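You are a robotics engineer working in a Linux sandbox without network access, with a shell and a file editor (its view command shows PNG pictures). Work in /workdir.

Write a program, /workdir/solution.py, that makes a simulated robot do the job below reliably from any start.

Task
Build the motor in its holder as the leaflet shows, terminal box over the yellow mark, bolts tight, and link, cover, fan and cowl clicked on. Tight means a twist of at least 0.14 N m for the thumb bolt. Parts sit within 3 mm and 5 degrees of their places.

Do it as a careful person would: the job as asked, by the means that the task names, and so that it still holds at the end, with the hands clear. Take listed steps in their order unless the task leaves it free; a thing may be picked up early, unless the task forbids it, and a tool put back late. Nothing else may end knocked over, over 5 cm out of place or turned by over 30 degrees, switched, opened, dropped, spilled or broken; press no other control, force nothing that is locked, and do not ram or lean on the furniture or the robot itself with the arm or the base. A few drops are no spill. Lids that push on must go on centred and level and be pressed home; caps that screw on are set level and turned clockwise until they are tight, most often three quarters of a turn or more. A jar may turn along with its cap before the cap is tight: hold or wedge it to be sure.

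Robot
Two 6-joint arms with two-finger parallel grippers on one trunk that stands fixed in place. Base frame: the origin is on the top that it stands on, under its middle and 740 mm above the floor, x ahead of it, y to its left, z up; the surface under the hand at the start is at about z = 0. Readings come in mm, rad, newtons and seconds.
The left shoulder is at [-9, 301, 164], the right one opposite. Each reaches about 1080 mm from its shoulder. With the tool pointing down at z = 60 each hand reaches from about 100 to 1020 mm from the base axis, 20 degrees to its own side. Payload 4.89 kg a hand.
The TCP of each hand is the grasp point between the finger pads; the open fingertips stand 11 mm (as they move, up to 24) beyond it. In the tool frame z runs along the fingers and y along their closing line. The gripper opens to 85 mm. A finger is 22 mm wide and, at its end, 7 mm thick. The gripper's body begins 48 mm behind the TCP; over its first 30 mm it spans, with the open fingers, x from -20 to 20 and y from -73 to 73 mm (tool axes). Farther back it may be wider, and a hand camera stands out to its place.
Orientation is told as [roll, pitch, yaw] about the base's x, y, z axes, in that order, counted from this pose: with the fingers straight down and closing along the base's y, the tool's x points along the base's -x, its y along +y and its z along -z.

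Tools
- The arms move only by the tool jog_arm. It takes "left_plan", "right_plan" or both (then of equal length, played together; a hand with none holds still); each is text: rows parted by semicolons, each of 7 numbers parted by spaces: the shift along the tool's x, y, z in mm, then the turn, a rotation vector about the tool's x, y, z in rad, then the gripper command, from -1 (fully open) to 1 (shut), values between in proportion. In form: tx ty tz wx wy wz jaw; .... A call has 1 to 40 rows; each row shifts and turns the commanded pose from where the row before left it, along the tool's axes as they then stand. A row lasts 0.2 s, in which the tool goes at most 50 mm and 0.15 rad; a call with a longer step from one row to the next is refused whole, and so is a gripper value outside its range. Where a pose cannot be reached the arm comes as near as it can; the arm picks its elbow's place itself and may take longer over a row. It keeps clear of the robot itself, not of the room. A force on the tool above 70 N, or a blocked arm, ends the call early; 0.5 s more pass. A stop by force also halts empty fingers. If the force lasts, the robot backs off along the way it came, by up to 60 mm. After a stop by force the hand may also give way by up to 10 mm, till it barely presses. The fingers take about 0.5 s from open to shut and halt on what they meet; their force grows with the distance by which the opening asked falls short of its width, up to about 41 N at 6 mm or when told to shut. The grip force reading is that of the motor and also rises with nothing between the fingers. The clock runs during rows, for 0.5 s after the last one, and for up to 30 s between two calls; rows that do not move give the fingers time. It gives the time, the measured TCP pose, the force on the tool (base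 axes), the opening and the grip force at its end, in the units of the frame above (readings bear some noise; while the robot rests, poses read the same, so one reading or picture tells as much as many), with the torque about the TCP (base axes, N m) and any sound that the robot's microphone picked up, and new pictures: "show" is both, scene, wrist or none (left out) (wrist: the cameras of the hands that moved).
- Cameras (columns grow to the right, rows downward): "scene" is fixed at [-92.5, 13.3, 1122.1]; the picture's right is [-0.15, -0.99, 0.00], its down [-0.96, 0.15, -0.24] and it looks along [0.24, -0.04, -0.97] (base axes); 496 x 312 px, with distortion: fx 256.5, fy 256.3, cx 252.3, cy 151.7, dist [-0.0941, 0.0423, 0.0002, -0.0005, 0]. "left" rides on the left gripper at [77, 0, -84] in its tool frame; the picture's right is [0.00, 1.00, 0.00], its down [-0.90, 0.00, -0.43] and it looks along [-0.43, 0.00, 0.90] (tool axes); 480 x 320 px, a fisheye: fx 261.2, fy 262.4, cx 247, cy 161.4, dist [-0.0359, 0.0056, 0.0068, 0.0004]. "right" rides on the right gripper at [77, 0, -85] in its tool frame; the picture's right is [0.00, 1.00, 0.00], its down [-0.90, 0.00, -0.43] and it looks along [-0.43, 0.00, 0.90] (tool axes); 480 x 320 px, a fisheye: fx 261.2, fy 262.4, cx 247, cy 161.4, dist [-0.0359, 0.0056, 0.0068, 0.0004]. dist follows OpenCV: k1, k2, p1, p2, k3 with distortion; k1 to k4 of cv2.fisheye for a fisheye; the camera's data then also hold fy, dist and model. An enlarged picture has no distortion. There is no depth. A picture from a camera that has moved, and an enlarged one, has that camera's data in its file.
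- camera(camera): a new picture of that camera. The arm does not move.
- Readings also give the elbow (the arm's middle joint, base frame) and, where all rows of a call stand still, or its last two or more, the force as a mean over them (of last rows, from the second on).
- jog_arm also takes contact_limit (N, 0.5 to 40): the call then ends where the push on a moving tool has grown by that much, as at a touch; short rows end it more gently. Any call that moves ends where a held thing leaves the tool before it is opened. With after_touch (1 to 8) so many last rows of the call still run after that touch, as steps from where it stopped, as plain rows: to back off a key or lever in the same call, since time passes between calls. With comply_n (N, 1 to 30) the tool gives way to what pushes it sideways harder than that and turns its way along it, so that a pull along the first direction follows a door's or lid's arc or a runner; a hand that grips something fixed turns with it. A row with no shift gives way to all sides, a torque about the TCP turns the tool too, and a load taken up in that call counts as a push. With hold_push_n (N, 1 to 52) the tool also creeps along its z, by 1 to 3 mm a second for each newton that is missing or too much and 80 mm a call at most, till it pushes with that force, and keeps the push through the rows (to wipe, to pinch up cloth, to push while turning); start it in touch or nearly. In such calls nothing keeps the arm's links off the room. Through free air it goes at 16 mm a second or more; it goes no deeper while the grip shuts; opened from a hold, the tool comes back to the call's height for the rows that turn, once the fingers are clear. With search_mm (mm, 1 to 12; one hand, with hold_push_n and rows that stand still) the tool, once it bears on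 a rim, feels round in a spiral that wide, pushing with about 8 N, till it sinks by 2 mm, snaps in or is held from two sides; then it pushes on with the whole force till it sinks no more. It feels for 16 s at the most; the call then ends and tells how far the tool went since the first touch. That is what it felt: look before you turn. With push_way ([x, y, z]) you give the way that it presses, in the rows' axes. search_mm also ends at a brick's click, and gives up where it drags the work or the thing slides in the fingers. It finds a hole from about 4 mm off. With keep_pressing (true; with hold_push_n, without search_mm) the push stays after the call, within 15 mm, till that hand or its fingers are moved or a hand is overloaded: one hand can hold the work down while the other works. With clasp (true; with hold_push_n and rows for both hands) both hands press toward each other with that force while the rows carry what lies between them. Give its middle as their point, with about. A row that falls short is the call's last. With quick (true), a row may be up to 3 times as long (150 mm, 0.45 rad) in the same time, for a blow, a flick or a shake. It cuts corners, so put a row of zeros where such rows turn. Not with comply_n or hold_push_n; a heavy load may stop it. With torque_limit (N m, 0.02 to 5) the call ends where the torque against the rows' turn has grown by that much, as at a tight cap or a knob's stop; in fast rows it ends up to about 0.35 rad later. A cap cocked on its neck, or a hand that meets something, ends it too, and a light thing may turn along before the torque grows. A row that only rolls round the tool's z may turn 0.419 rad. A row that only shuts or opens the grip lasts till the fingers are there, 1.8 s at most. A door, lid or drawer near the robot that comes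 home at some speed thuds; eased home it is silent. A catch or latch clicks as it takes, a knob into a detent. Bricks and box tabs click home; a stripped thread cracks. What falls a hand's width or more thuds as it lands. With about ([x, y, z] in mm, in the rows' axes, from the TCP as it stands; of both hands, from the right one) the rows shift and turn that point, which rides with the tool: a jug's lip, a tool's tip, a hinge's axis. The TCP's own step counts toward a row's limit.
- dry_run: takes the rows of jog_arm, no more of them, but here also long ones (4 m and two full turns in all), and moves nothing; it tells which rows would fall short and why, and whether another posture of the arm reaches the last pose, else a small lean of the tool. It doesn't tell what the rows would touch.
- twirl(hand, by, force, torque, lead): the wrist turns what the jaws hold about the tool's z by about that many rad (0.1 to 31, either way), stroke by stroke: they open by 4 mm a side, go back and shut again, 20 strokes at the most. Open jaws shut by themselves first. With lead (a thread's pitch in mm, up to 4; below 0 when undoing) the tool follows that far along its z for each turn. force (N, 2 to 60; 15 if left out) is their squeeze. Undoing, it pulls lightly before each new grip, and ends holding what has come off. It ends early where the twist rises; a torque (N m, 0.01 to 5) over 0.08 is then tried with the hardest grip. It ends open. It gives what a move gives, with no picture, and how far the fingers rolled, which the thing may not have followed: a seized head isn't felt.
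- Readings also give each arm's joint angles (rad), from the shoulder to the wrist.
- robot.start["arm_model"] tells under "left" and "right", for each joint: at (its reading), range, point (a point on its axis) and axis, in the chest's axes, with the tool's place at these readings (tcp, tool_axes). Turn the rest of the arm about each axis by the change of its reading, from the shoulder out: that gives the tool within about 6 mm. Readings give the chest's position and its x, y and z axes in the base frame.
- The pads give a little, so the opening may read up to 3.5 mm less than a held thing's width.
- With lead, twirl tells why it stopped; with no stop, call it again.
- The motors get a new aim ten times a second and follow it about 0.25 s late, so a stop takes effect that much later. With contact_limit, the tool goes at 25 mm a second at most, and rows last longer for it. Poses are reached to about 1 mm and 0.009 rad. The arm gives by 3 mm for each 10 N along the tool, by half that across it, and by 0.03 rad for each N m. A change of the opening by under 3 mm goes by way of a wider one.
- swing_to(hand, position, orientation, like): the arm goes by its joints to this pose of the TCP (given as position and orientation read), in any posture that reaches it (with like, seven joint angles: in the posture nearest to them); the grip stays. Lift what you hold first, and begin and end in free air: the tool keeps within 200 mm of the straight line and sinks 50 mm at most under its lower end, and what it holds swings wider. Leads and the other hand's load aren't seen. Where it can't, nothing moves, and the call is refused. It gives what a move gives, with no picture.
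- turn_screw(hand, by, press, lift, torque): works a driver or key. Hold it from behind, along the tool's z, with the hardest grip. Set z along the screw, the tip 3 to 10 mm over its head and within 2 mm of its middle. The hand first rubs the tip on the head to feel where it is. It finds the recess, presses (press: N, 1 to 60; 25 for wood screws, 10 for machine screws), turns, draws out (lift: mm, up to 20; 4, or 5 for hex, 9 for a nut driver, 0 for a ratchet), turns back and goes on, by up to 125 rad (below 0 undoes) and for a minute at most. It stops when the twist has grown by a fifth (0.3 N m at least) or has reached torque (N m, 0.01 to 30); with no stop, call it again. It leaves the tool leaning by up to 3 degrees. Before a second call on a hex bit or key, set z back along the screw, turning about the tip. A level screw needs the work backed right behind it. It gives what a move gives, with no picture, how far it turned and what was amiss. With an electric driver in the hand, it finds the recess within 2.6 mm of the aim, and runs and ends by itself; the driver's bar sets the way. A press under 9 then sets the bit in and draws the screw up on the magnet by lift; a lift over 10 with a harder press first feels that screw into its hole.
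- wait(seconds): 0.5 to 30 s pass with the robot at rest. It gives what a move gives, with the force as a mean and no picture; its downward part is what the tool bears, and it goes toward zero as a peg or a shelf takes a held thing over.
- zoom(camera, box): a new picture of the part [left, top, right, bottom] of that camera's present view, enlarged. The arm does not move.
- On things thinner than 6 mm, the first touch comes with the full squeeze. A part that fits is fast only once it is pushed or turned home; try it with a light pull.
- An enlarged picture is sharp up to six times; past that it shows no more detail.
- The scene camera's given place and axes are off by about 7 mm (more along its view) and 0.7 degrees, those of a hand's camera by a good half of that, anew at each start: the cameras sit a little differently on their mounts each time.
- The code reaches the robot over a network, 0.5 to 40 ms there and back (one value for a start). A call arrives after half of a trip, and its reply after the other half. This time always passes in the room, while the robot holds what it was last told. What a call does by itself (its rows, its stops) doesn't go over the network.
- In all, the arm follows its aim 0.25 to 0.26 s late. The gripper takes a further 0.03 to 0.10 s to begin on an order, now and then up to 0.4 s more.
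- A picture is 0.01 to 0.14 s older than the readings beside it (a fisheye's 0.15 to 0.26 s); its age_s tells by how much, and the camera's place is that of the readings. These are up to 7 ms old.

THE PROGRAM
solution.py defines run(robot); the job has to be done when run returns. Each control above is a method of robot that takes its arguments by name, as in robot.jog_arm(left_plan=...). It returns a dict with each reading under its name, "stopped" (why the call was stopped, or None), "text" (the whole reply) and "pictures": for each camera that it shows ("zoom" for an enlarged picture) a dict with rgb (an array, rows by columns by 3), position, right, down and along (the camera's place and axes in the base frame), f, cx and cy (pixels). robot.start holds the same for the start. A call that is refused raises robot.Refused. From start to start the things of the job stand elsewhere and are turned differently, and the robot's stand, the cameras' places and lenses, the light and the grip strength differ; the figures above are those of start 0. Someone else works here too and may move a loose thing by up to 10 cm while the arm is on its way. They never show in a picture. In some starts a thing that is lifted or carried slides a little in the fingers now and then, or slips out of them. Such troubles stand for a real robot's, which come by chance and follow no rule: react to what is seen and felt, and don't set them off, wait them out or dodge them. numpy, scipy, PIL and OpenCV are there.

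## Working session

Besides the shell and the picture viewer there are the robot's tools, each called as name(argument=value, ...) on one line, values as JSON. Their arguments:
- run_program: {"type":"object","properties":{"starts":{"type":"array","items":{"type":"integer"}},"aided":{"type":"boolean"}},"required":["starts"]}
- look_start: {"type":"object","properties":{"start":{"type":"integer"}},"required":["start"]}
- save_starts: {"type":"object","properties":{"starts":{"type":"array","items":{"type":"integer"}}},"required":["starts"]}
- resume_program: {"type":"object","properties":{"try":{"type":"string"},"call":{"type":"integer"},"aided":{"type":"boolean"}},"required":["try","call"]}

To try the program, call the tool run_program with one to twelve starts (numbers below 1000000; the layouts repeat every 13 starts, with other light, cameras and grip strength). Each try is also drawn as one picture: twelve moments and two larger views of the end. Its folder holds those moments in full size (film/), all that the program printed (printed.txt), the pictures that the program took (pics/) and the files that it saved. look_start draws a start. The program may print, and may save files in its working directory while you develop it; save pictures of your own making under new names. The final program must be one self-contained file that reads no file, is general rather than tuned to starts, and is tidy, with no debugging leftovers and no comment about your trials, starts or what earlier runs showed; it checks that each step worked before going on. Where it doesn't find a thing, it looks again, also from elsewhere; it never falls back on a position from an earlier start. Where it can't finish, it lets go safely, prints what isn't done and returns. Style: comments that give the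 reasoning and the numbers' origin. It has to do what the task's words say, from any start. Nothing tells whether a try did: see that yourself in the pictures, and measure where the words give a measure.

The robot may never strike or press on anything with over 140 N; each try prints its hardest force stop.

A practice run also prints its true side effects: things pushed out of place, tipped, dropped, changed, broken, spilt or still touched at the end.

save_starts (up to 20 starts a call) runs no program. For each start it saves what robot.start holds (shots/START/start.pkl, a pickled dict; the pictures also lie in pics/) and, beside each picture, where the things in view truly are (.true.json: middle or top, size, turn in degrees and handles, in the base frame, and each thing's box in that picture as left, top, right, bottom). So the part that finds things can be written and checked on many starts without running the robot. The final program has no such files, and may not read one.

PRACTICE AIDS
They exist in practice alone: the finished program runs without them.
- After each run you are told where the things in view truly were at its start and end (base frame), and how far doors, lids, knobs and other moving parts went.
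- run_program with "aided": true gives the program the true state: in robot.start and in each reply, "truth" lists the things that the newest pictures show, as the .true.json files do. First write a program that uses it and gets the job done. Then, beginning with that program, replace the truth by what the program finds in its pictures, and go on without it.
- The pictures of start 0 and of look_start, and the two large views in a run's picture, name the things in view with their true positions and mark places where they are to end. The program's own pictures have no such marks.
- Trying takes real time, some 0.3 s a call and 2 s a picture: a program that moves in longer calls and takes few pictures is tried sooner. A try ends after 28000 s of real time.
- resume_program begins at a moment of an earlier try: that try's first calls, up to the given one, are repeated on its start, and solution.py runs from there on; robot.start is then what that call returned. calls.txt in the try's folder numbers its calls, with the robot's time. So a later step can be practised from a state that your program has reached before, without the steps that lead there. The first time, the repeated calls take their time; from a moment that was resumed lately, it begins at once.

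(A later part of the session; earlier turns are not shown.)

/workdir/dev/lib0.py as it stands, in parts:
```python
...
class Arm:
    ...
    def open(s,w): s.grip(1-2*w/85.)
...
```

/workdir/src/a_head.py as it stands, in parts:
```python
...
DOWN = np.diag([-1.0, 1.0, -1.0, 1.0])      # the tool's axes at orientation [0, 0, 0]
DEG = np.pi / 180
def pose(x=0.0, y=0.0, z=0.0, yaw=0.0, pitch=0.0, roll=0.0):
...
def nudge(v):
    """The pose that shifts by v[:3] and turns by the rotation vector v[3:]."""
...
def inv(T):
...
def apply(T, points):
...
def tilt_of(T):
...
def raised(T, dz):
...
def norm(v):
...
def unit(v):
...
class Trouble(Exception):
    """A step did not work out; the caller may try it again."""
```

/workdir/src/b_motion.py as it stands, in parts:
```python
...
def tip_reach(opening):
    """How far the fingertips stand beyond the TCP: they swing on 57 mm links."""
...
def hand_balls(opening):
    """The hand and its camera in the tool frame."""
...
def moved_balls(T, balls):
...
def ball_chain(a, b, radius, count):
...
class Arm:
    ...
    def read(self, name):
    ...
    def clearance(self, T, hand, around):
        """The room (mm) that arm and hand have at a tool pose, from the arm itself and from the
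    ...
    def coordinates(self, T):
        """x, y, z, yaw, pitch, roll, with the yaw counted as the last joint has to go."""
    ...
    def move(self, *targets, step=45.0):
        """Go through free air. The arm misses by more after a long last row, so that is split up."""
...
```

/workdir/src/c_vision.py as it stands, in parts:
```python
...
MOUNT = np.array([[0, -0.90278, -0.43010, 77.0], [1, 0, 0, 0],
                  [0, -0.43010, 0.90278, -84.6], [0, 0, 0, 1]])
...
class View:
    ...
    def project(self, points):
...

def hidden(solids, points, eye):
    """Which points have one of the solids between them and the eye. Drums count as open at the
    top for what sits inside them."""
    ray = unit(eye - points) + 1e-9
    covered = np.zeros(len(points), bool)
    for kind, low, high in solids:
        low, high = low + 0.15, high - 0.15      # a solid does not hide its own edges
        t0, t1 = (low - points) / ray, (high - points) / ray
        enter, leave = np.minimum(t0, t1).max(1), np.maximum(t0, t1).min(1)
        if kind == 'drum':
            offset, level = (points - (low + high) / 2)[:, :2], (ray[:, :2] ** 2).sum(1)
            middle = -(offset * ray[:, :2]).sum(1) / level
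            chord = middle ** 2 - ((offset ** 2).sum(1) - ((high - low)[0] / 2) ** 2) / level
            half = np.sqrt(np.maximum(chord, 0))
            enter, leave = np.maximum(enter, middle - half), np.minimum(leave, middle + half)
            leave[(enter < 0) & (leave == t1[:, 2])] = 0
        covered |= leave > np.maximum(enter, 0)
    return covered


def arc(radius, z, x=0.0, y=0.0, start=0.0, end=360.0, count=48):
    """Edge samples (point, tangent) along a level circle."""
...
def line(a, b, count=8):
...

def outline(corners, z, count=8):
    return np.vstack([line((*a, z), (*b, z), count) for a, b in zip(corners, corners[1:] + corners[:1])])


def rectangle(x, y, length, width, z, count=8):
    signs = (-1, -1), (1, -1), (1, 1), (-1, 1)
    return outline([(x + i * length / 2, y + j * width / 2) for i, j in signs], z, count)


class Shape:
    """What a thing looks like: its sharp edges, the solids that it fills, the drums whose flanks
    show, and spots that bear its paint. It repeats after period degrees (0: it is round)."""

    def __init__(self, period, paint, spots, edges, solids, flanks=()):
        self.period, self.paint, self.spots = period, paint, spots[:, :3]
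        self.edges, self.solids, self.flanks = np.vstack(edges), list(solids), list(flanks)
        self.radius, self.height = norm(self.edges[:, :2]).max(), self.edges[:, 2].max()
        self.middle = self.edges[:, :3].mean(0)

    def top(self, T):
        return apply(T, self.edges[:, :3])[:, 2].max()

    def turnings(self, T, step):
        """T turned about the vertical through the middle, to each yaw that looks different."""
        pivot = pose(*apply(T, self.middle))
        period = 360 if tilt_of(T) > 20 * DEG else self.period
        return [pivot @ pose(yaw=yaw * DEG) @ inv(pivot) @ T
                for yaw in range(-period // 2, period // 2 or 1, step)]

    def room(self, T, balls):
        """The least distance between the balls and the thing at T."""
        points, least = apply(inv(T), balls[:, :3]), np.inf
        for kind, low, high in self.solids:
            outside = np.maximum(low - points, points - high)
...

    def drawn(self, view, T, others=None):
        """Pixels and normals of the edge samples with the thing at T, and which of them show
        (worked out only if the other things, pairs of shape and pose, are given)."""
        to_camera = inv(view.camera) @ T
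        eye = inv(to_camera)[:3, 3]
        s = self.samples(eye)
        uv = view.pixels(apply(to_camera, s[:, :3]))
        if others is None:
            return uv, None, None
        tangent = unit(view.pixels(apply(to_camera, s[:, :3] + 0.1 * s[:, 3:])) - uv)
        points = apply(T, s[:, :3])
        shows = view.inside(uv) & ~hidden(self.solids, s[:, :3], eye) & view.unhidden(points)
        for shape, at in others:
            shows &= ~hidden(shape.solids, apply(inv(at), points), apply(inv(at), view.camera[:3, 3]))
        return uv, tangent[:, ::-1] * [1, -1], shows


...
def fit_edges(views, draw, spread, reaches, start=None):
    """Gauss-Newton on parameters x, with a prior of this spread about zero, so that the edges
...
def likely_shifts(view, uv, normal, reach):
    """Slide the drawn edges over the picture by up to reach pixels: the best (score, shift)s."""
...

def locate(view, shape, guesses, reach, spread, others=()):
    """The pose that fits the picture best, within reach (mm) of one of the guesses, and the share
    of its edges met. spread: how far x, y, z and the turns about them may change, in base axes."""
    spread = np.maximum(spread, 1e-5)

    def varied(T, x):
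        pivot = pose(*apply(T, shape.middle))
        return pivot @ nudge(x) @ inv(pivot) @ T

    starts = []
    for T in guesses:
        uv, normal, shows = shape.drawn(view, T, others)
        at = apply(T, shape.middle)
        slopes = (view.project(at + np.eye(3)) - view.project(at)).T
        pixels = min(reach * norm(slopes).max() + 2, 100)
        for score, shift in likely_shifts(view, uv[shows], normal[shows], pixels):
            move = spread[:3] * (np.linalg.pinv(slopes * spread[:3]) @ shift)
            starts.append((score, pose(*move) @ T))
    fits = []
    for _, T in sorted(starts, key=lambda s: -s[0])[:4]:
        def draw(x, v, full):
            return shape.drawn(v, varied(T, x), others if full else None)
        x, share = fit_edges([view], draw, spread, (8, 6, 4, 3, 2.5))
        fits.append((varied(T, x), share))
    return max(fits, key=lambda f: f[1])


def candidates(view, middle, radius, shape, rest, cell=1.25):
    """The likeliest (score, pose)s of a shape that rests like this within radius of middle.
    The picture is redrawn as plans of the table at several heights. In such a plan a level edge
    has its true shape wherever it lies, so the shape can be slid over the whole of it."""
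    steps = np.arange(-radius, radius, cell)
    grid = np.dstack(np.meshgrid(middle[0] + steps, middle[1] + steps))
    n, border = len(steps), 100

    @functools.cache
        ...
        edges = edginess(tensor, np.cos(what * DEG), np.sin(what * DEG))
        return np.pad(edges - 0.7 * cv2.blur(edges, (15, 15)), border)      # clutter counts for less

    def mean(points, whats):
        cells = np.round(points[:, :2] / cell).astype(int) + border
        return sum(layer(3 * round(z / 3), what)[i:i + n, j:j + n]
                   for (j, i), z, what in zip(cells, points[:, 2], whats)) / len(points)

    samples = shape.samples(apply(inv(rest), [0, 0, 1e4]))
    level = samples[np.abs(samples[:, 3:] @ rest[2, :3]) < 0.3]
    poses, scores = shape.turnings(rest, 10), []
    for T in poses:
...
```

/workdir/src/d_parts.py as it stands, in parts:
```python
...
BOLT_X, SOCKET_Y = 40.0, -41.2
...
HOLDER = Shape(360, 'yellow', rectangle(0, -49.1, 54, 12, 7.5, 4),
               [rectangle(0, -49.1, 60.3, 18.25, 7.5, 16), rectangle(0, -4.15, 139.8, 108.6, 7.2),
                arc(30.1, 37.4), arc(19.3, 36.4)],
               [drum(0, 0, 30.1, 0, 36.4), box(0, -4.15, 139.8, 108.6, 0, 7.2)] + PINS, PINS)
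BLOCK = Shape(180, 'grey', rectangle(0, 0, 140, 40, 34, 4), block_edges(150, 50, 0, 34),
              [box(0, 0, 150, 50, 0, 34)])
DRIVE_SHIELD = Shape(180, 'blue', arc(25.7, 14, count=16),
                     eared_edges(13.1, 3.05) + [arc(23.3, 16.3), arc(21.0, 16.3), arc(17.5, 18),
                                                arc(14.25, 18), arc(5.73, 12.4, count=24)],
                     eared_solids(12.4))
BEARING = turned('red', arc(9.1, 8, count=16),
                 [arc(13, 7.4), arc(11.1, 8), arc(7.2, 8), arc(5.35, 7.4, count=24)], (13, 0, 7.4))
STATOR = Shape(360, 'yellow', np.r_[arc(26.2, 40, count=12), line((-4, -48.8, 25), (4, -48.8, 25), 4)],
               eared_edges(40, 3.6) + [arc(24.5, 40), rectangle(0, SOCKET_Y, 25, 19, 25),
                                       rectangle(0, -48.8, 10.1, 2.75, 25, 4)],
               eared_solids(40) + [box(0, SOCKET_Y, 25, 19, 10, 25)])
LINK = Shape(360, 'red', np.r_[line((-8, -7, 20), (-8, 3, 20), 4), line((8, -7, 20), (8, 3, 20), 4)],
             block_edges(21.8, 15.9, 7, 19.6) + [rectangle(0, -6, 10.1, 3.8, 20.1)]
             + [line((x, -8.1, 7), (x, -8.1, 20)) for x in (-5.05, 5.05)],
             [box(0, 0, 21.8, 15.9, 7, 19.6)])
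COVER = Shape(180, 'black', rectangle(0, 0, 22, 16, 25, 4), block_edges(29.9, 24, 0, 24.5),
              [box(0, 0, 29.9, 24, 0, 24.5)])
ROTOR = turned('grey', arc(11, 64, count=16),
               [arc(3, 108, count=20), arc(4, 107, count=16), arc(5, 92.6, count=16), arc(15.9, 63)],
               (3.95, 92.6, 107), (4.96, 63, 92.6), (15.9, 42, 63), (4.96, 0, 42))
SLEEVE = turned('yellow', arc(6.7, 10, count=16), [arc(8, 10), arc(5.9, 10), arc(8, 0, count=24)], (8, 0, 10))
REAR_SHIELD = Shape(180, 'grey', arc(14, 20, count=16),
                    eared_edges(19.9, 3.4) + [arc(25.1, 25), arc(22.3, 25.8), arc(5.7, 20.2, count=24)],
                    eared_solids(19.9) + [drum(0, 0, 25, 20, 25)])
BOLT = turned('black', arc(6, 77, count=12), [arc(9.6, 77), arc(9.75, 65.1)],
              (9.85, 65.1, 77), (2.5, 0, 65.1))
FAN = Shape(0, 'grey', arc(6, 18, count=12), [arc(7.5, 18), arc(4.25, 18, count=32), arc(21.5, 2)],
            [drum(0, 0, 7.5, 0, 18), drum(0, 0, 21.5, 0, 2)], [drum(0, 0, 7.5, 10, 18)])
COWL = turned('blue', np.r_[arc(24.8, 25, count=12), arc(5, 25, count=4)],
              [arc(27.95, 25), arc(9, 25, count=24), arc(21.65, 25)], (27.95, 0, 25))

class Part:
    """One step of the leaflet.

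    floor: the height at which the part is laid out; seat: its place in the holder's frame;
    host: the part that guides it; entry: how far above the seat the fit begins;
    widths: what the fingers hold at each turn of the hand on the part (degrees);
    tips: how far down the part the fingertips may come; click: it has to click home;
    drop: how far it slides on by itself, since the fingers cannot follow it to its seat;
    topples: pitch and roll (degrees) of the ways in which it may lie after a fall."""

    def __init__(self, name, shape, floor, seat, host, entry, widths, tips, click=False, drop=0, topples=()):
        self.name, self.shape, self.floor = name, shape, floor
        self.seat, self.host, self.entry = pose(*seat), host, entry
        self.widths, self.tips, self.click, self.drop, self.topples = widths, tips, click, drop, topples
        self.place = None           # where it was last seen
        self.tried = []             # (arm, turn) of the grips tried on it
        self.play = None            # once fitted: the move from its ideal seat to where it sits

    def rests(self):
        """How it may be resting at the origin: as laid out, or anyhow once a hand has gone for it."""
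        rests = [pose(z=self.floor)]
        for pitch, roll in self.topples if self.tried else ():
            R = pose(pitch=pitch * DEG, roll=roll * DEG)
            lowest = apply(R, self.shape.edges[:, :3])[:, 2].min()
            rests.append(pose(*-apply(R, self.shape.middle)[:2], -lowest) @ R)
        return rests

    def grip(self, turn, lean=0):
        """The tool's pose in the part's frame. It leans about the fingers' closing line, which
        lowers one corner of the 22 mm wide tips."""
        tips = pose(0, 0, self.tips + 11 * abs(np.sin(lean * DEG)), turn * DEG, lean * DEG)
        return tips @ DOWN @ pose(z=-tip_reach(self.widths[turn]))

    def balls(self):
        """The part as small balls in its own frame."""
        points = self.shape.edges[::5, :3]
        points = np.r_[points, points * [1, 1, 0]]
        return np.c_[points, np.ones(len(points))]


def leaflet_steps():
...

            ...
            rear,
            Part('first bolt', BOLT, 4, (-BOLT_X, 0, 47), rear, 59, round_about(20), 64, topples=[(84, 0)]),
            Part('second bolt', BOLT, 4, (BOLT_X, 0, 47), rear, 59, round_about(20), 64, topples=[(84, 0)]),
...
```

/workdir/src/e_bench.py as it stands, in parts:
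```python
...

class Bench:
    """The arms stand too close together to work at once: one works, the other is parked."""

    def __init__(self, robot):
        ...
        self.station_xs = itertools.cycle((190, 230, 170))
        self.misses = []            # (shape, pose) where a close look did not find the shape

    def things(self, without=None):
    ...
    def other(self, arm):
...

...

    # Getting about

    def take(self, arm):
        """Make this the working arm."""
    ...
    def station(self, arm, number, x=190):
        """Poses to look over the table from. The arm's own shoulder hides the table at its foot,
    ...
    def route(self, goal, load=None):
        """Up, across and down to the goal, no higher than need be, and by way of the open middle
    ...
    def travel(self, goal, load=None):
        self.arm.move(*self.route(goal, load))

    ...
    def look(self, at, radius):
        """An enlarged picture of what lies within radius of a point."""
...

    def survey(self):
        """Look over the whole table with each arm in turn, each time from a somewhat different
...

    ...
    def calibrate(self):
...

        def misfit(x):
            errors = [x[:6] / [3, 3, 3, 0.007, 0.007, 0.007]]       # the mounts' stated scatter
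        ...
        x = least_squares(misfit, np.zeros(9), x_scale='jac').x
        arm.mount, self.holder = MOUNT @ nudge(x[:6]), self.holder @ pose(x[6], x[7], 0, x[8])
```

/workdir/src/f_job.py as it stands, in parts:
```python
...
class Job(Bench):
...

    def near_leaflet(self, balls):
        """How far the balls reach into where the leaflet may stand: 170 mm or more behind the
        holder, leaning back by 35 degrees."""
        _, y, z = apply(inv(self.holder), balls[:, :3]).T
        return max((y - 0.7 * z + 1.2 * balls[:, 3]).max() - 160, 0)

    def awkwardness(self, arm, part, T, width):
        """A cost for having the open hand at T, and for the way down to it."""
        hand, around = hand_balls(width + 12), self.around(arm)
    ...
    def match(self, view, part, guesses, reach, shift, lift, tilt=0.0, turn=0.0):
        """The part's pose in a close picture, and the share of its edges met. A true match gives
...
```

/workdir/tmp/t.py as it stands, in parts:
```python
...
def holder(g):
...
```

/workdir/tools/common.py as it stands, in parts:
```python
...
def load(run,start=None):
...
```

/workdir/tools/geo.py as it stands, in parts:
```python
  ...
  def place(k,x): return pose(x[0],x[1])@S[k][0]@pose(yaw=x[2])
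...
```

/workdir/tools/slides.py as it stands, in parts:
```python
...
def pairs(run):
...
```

```bash
cd /workdir && cp -r src old/src_v2 && python - <<'E'
def sub(p,pairs):
    s=open(p).read()
    for a,b in pairs:
        assert s.count(a)==1,(p,a,s.count(a))
        s=s.replace(a,b)
    open(p,'w').write(s)
def between(p,a,b,new):
    s=open(p).read();i=s.index(a);j=s.index(b,i) if b else len(s)
    open(p,'w').write(s[:i]+new+s[j:])
open('/workdir/tools/ed.py','w').write('''
def sub(p,*pairs):
    p='/workdir/src/'+p if '/' not in p else p
    s=open(p).read()
    for a,b in zip(pairs[::2],pairs[1::2]):
        assert s.count(a)==1,(p,a,s.count(a))
        s=s.replace(a,b)
    open(p,'w').write(s)
def between(p,a,b,new):
    p='/workdir/src/'+p if '/' not in p else p
    s=open(p).read();i=s.index(a);j=s.index(b,i) if b else len(s)
    open(p,'w').write(s[:i]+new+s[j:])
''')
exec(open('/workdir/tools/ed.py').read())
between('c_vision.py','class Shape:','    def turnings','''class Shape:
    """What a thing looks like: its sharp edges, those that show only from beneath, the solids that
    it fills, the drums whose flanks show, and spots that bear its paint. It repeats after period
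    degrees (0: it is round)."""

    def __init__(self, period, paint, spots, edges, solids, flanks=(), beneath=()):
        self.period, self.paint, self.spots = period, paint, spots[:, :3]
        self.edges, self.solids, self.flanks = np.vstack([*beneath, *edges]), list(solids), list(flanks)
        self.beneath = slice(sum(map(len, beneath)))
        self.corners = np.vstack([corners(*solid) for solid in solids])
        self.radius, self.height = norm(self.corners[:, :2]).max(), self.edges[:, 2].max()
        self.middle = np.array([0, 0, self.height / 2])

    def top(self, T):
        return apply(T, np.r_[self.corners, self.edges[:, :3]])[:, 2].max()

''')
sub('c_vision.py','''def hidden(solids''','''def corners(kind, low, high):
    """Points round the two ends of a solid."""
    ring = arc(1, 0, count=16)[:, :2] if kind == 'drum' else list(itertools.product((-1, 0, 1), repeat=2))
    return np.array([(low + high) / 2 + (high - low) / 2 * [x, y, z] for x, y in ring for z in (-1, 1)])


def hidden(solids''',
'''def outline(corners, z, count=8):
    return np.vstack([line((*a, z), (*b, z), count) for a, b in zip(corners, corners[1:] + corners[:1])])


def rectangle(x, y, length, width, z, count=8):
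    signs = (-1, -1), (1, -1), (1, 1), (-1, 1)
    return outline([(x + i * length / 2, y + j * width / 2) for i, j in signs], z, count)
''','''def rectangle(x, y, length, width, z, count=8):
    ends = [(x + i * length / 2, y + j * width / 2, z) for i, j in ((-1, -1), (1, -1), (1, 1), (-1, 1))]
    return np.vstack([line(ends[k - 1], ends[k], count) for k in range(4)])
''',
'''    def drawn(self''','''    def facing(self, samples, eye):
        """Which samples the thing itself does not hide."""
        shows = ~hidden(self.solids, samples[:, :3], eye)
        shows[self.beneath] = unit(eye - samples[self.beneath, :3])[:, 2] > 0.15
        return shows

    def drawn(self''',
"~hidden(self.solids, s[:, :3], eye) & view","self.facing(s, eye) & view",
'''    samples = shape.samples(apply(inv(rest), [0, 0, 1e4]))
    level = samples[np.abs(samples[:, 3:] @ rest[2, :3]) < 0.3]
''','''    eye = apply(inv(rest), [0, 0, 1e4])
    samples = shape.samples(eye)
    level = samples[shape.facing(samples, eye) & (np.abs(samples[:, 3:] @ rest[2, :3]) < 0.55)]
''')
between('c_vision.py','def locate(','def candidates','''def locate(views, shape, guesses, reach, spread, others=()):
    """The pose that fits the pictures best, within reach (mm) of one of the guesses, and the share
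    of its edges met. spread: how far x, y, z and the turns about them may change, in base axes."""
    spread = np.maximum(spread, 1e-5)

    def varied(T, x):
        pivot = pose(*apply(T, shape.middle))
        return pivot @ nudge(x) @ inv(pivot) @ T

    starts = []
    for T in guesses:
        at, slopes, shifts = apply(T, shape.edges[:, :3].mean(0)), [], []
        for view in views:
            uv, normal, shows = shape.drawn(view, T, others)
            slopes.append((view.project(at + np.eye(3)) - view.project(at)).T)
            pixels = min(reach * norm(slopes[-1]).max() + 2, 100)
            shifts.append(likely_shifts(view, uv[shows], normal[shows], pixels))
        to_move = spread[:3, None] * np.linalg.pinv(np.vstack(slopes) * spread[:3])
        for choice in itertools.product(*shifts):
            shift = np.concatenate([shift for _, shift in choice])
            left_over = norm(np.vstack(slopes) @ to_move @ shift - shift)
            starts.append((sum(score for score, _ in choice) - left_over / 100, pose(*to_move @ shift) @ T))
    fits = []
    for _, T in sorted(starts, key=lambda s: -s[0])[:4]:
        def draw(x, v, full):
            return shape.drawn(v, varied(T, x), others if full else None)
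        x, share = fit_edges(views, draw, spread, (8, 6, 4, 3, 2.5))
        fits.append((varied(T, x), share))
    return max(fits, key=lambda f: f[1])


''')

between('d_parts.py','\nclass Part:',None,'''class Part:
    """One step of the leaflet.

    floor: the height at which the part is laid out; seat: its place in the holder's frame;
    host: the part that guides it; entry: how far above the seat the fit begins;
    grips, under: how it can be held from above and, when it lies overturned, from beneath;
    drop: how far it slides on by itself, since the fingers cannot follow it to its seat;
    click: it has to click home; topples: pitch and roll (degrees) at which it may lie after a fall."""

    def __init__(self, name, shape, floor, seat, host, entry, grips, topples, under=None, drop=0, click=False):
        self.name, self.shape, self.floor = name, shape, floor
        self.seat, self.host, self.entry = pose(*seat), host, entry
        self.grips, self.topples, self.under, self.drop, self.click = grips, topples, under, drop, click
        self.place = None           # where it was last seen
        self.leads = []             # if that is in doubt: where to look for it
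        self.tried = []             # (arm, turn) of the grips tried on it
        self.play = None            # once fitted: the move from its ideal seat to where it sits

    def rests(self, disturbed):
        """The poses in which it may be resting with its middle over the origin."""
        rests = [pose(z=self.floor)]
        for pitch, roll in self.topples if disturbed else ():
            R = pose(pitch=pitch * DEG, roll=roll * DEG)
            lowest = apply(R, np.r_[self.shape.corners, self.shape.edges[:, :3]])[:, 2].min()
            rests.append(pose(*-apply(R, self.shape.middle)[:2], -lowest) @ R)
        return rests

    def overturned(self):
        return self.under is not None and tilt_of(self.place) > 125 * DEG

    def grip(self, turn, lean):
        """The tool's pose in the part's frame. It leans about the fingers' closing line, which
        lowers one corner of the 22 mm wide tips. To make up for that it grips higher, except on
        a part with a long guide, which can be let go earlier."""
        if self.overturned():
            widths, height = self.under
            tips = pose(0, 0, height, turn * DEG, lean * DEG)
        else:
            widths, height = self.grips
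            height += 11 * abs(np.sin(lean * DEG)) * (self.entry < 40)
            tips = pose(0, 0, height, turn * DEG, lean * DEG) @ DOWN
        return tips @ pose(z=-tip_reach(widths[turn]))

    def balls(self):
        """The part as small balls in its own frame."""
        return np.c_[self.shape.corners, np.ones(len(self.shape.corners))]


# widths: what the fingers hold at each turn of the hand on the part (degrees);
# tips: the height on the part to which the fingertips come.
Grips = collections.namedtuple('Grips', 'widths tips')


def leaflet_steps():
    def all_round(width, tips):
        return Grips(dict.fromkeys(range(0, 360, 30), width), tips)

    def square(width, length, tips):
        return Grips({0: width, 90: length, 180: width, 270: length}, tips)

    def between_ears(tips, turns=(0, 30, 150, 180, 210, 330)):
        return Grips(dict.fromkeys(turns, 56), tips)

    aslant = 45, 135, 225, 315      # leaves room for a second hand, gripping across the first
    flat, side, back = [(0, 0)], [(90, 0)], [(180, 0)]
    sides = [(90, 0), (0, 90), (-90, 0), (0, -90)]
    drive = Part('drive shield', DRIVE_SHIELD, 0, (0, 0, 34), None, 22, between_ears(4.5), back,
                 between_ears(12, aslant))
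    stator = Part('stator', STATOR, 0, (0, 0, 48), drive, 7, between_ears(27.5), back + [(0, -90)],
                  between_ears(9, aslant))
    rotor = Part('rotor', ROTOR, 4, (0, 0, 14), stator, 48, all_round(10, 75), side)
    rear = Part('rear shield', REAR_SHIELD, 0, (0, 0, 85), stator, 38, between_ears(7), back,
                between_ears(15, aslant))
    return [drive,
            Part('first bearing', BEARING, 13, (0, 0, 48), drive, 5, all_round(26, 0.5), flat, drop=3.5),
            stator,
            Part('link', LINK, 0, (0, SOCKET_Y, 67), stator, 6, square(16, 22, 9), sides + back,
                 square(16, 22, 12.5), click=True),
            Part('cover', COVER, 0, (0, SOCKET_Y, 66), stator, 21, square(24, 30, 6), sides[:2] + back,
                 square(24, 30, 15), click=True),
            rotor,
            Part('sleeve', SLEEVE, 13, (0, 0, 78), rotor, 45, all_round(16, -2), flat + side, drop=8),
            Part('second bearing', BEARING, 13, (0, 0, 88), rotor, 35, all_round(26, -2), flat, drop=2),
            rear,
            Part('first bolt', BOLT, 4, (-BOLT_X, 0, 47), rear, 59, all_round(20, 64), [(84, 0)] + back),
            Part('second bolt', BOLT, 4, (BOLT_X, 0, 47), rear, 59, all_round(20, 64), [(84, 0)] + back),
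            Part('fan', FAN, 0, (0, 0, 106), rear, 17, all_round(15, 10.5), back + [(150, 0)],
                 all_round(43, 8), click=True),
            Part('cowl', COWL, 0, (0, 0, 104.5), rear, 22, all_round(56, 6), side + back,
                 all_round(56, 16), click=True)]


''')
sub('d_parts.py',"rear, 59, all_round(20, 64), [(84, 0)] + back),\n            Part('second","rear, 59, all_round(20, 64), [(84, 0)]),\n            Part('second","[(84, 0)] + back","[(84, 0)]")

sub('e_bench.py',"        self.misses = []            # (shape, pose) where a close look did not find the shape\n",
"        self.disturbed = set()      # shapes that have fallen or been moved, and so may lie anyhow\n",
"        self.arm.move(*self.route(goal, load))","        self.arm.move(*self.route(goal, load), step=30 if load else 45)")
between('e_bench.py','    def survey(self)','        def misfit','''    def stands(self, arm, at):
        """Tool poses over a point, in the order of the last joint's angle."""
        hand, around = hand_balls(85), self.around(arm)
        poses = [pose(*at[:2], max(at[2] + 105, 130), yaw * DEG) @ DOWN for yaw in range(0, 360, 30)]
        while any(self.room(T, hand) < 15 or self.near_leaflet(moved_balls(T, hand)) for T in poses):
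            poses = [raised(T, 20) for T in poses]
        return sorted((T for T in poses if all(arm.clearance(P, hand, around) > 15 for P in (T, T @ STEP_BACK))),
                      key=lambda T: arm.coordinates(T)[3])[:10]

    def look_round(self, at, radius):
        """Four pictures of a place, from different sides and by turns from near and far."""
        stands, views = self.stands(self.arm, at), []
        if not stands:
            raise Trouble('the %s arm has no room to look' % self.arm.side)
        self.arm.opening = 85
        for i in range(4):
            T = stands[round(i * (len(stands) - 1) / 3)]
            self.travel(T @ STEP_BACK if i % 2 else T)
            views.append(self.look(at, radius))
        return views

    def survey(self):
        """Look over the whole table with each arm in turn, each time from a somewhat different
        place, and find all that is not yet fitted."""
        x, loose = next(self.station_xs), [p for p in self.parts if p.play is None]
        rests = {p.shape: p.rests(p.shape in self.disturbed) for p in loose}
        found = {shape: [] for shape in rests}
        first = self.arm or self.arms[0]
        for arm in first, self.other(first):
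            self.take(arm)
            holders = [(0.4, self.holder)]      # the holder scores over 0.6, anything else about 0.3
            for number in (0, 1):
                self.travel(self.station(arm, number, x))
                for middle_x in (70, 310):
                    middle = [middle_x, arm.aim[1, 3] - 60 * arm.sign, 0]
                    view = self.look(middle, 200)
                    for shape in rests:
                        found[shape] += [c for rest in rests[shape] for c in candidates(view, middle, 230, shape, rest)]
                    if self.holder is None:
                        holders += candidates(view, middle, 230, HOLDER, pose())
            self.holder = max(holders, key=lambda c: c[0])[1]
            if self.holder is not None and arm.mount is MOUNT:
                self.calibrate()
        if first.mount is MOUNT:
            raise Trouble('the holder was not in view')
        self.assign(loose, found)

    def unclaimed(self, part, T):
        """True if no other thing is known to be where the part would be at T."""
        shape = part.shape
        axis = ball_chain(np.zeros(3), 2 * shape.middle, 0.6 * min(shape.radius, 25), 4)
        return all(s is BLOCK or s.room(at, moved_balls(T, axis)) > 0 for s, at in self.things(part))

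    def assign(self, loose, found):
        """Each part takes its best match that is not claimed; the plainest shapes choose last.
        The leaflet's drawings match too, so whatever seems to lie there counts for less."""
        order = [STATOR, DRIVE_SHIELD, BEARING, SLEEVE, LINK, BOLT, COWL, REAR_SHIELD, FAN, COVER, ROTOR]
        bolts = [p for p in loose if p.shape is BOLT]
        for part in loose:
            part.place = None
        for part in sorted(loose, key=lambda p: order.index(p.shape)):
            matches = found[part.shape]
            if part.shape is ROTOR and self.block is not None:  # grey on grey, it is hard to make out
                matches = matches + [(0.6, pose(*self.block[:2, 3], part.floor))]
            matches = [(score * (0.6 if self.near_leaflet(np.r_[T[:2, 3], 0, 0][None]) > 60 else 1), T)
                       for score, T in matches if score > 0.1 and self.unclaimed(part, T)]
            matches.sort(key=lambda match: -match[0])
            part.leads = []
            for _, T in matches:
                if len(part.leads) < 3 and all(norm(apply(T - L, part.shape.middle)) > 50 for L in part.leads):
                    part.leads.append(T)
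            if matches:
                score, part.place = matches[0]
                if score > 0.25 and part.shape not in self.disturbed:
                    part.leads = []
            if self.block is None and len(bolts) == 2 and all(bolt.place is not None for bolt in bolts):
                a, b = (bolt.place[:2, 3] for bolt in bolts)
                if abs(norm(b - a) - 112) < 15:                 # they stand at the block's two ends
                    self.block = pose(*(a + b) / 2, 0, np.arctan2(*(b - a)[::-1]))

    def calibrate(self):
        """The camera sits up to 5 mm off its given place, and the fits forgive about 1 mm. Seen
        from several sides the holder must stand in one place: that gives mount and holder."""
        seen = []
        for view in self.look_round(apply(self.holder, [0, -4, 25]), 90):
            guesses = [self.holder @ pose(yaw=yaw * DEG, z=z) for yaw in range(-8, 9, 2) for z in (-3, 3)]
            T, share = locate([view], HOLDER, guesses, 18, [20, 20, 20, 0.1, 0.1, 0.2])
            if share > 0.4:
                seen.append((view, *HOLDER.drawn(view, T, ())))
        if len(seen) < 3:
            raise Trouble('the holder was not made out from close by')

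''')
sub('e_bench.py',"        arm.mount, self.holder = MOUNT","        self.arm.mount, self.holder = MOUNT",
"class Bench:","STEP_BACK = pose(-40, 0, -30)       # a second stand for the camera: it turns what is seen by 14 degrees\n\n\nclass Bench:",
"    # Getting about\n",'''    def near_leaflet(self, balls):
        """How far the balls reach into where the leaflet may stand: 170 mm or more behind the
        holder, leaning back by 35 degrees and 265 mm high."""
        _, y, z = apply(inv(self.holder), balls[:, :3]).T
        return max(np.minimum(y - 0.7 * z - 160 + 1.2 * balls[:, 3], 275 - z + balls[:, 3]).max(), 0)

    # Getting about
''')
between('f_job.py','    def near_leaflet','    def awkwardness','')
E
grep -n "leaflet" shots/0/pics/*.true.json | head -2 | cut -c1-100; python - <<'E'
import json,glob
for l in range(13):
    for f in glob.glob(f'/workdir/shots/{l}/pics/*scene.true.json'):
        print(l,[(t['centre'],t['size'],t['yaw']) for t in json.load(open(f))['things'] if t['name'] in('leaflet','bearing plate')])
E
```

```text
shots/0/pics/000_left.true.json:1:{"time_s": 0.0, "things": [{"name": "drive shield", "centre": [78.
shots/0/pics/000_right.true.json:1:{"time_s": 0.0, "things": [{"name": "drive shield", "centre": [78
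0 [([515.0, -84.0, 133.0], [420.0, 193.0, 265.0], -87.0), ([324.0, 270.0, 9.0], [60.0, 150.0, 18.0], -101.0)]
1 [([508.0, 61.0, 133.0], [420.0, 193.0, 265.0], -96.0)]
2 [([514.0, -26.0, 133.0], [420.0, 193.0, 265.0], -92.0)]
3 [([512.0, 2.0, 133.0], [420.0, 193.0, 265.0], -96.0)]
4 [([531.0, -22.0, 133.0], [420.0, 193.0, 265.0], -89.0)]
5 [([478.0, -57.0, 133.0], [420.0, 193.0, 265.0], -77.0)]
6 [([504.0, -1.0, 133.0], [420.0, 193.0, 265.0], -88.0)]
7 [([478.0, 138.0, 133.0], [420.0, 193.0, 265.0], -94.0)]
8 [([497.0, 1.0, 133.0], [420.0, 193.0, 265.0], -86.0), ([301.0, 362.0, 9.0], [60.0, 150.0, 18.0], -91.0)]
9 [([481.0, -10.0, 133.0], [420.0, 193.0, 265.0], -91.0)]
10 [([508.0, -43.0, 133.0], [420.0, 193.0, 265.0], -88.0)]
11 []
12 [([459.0, -98.0, 133.0], [420.0, 193.0, 265.0], -96.0), ([319.0, 232.0, 9.0], [60.0, 150.0, 18.0], -72.0)]
```

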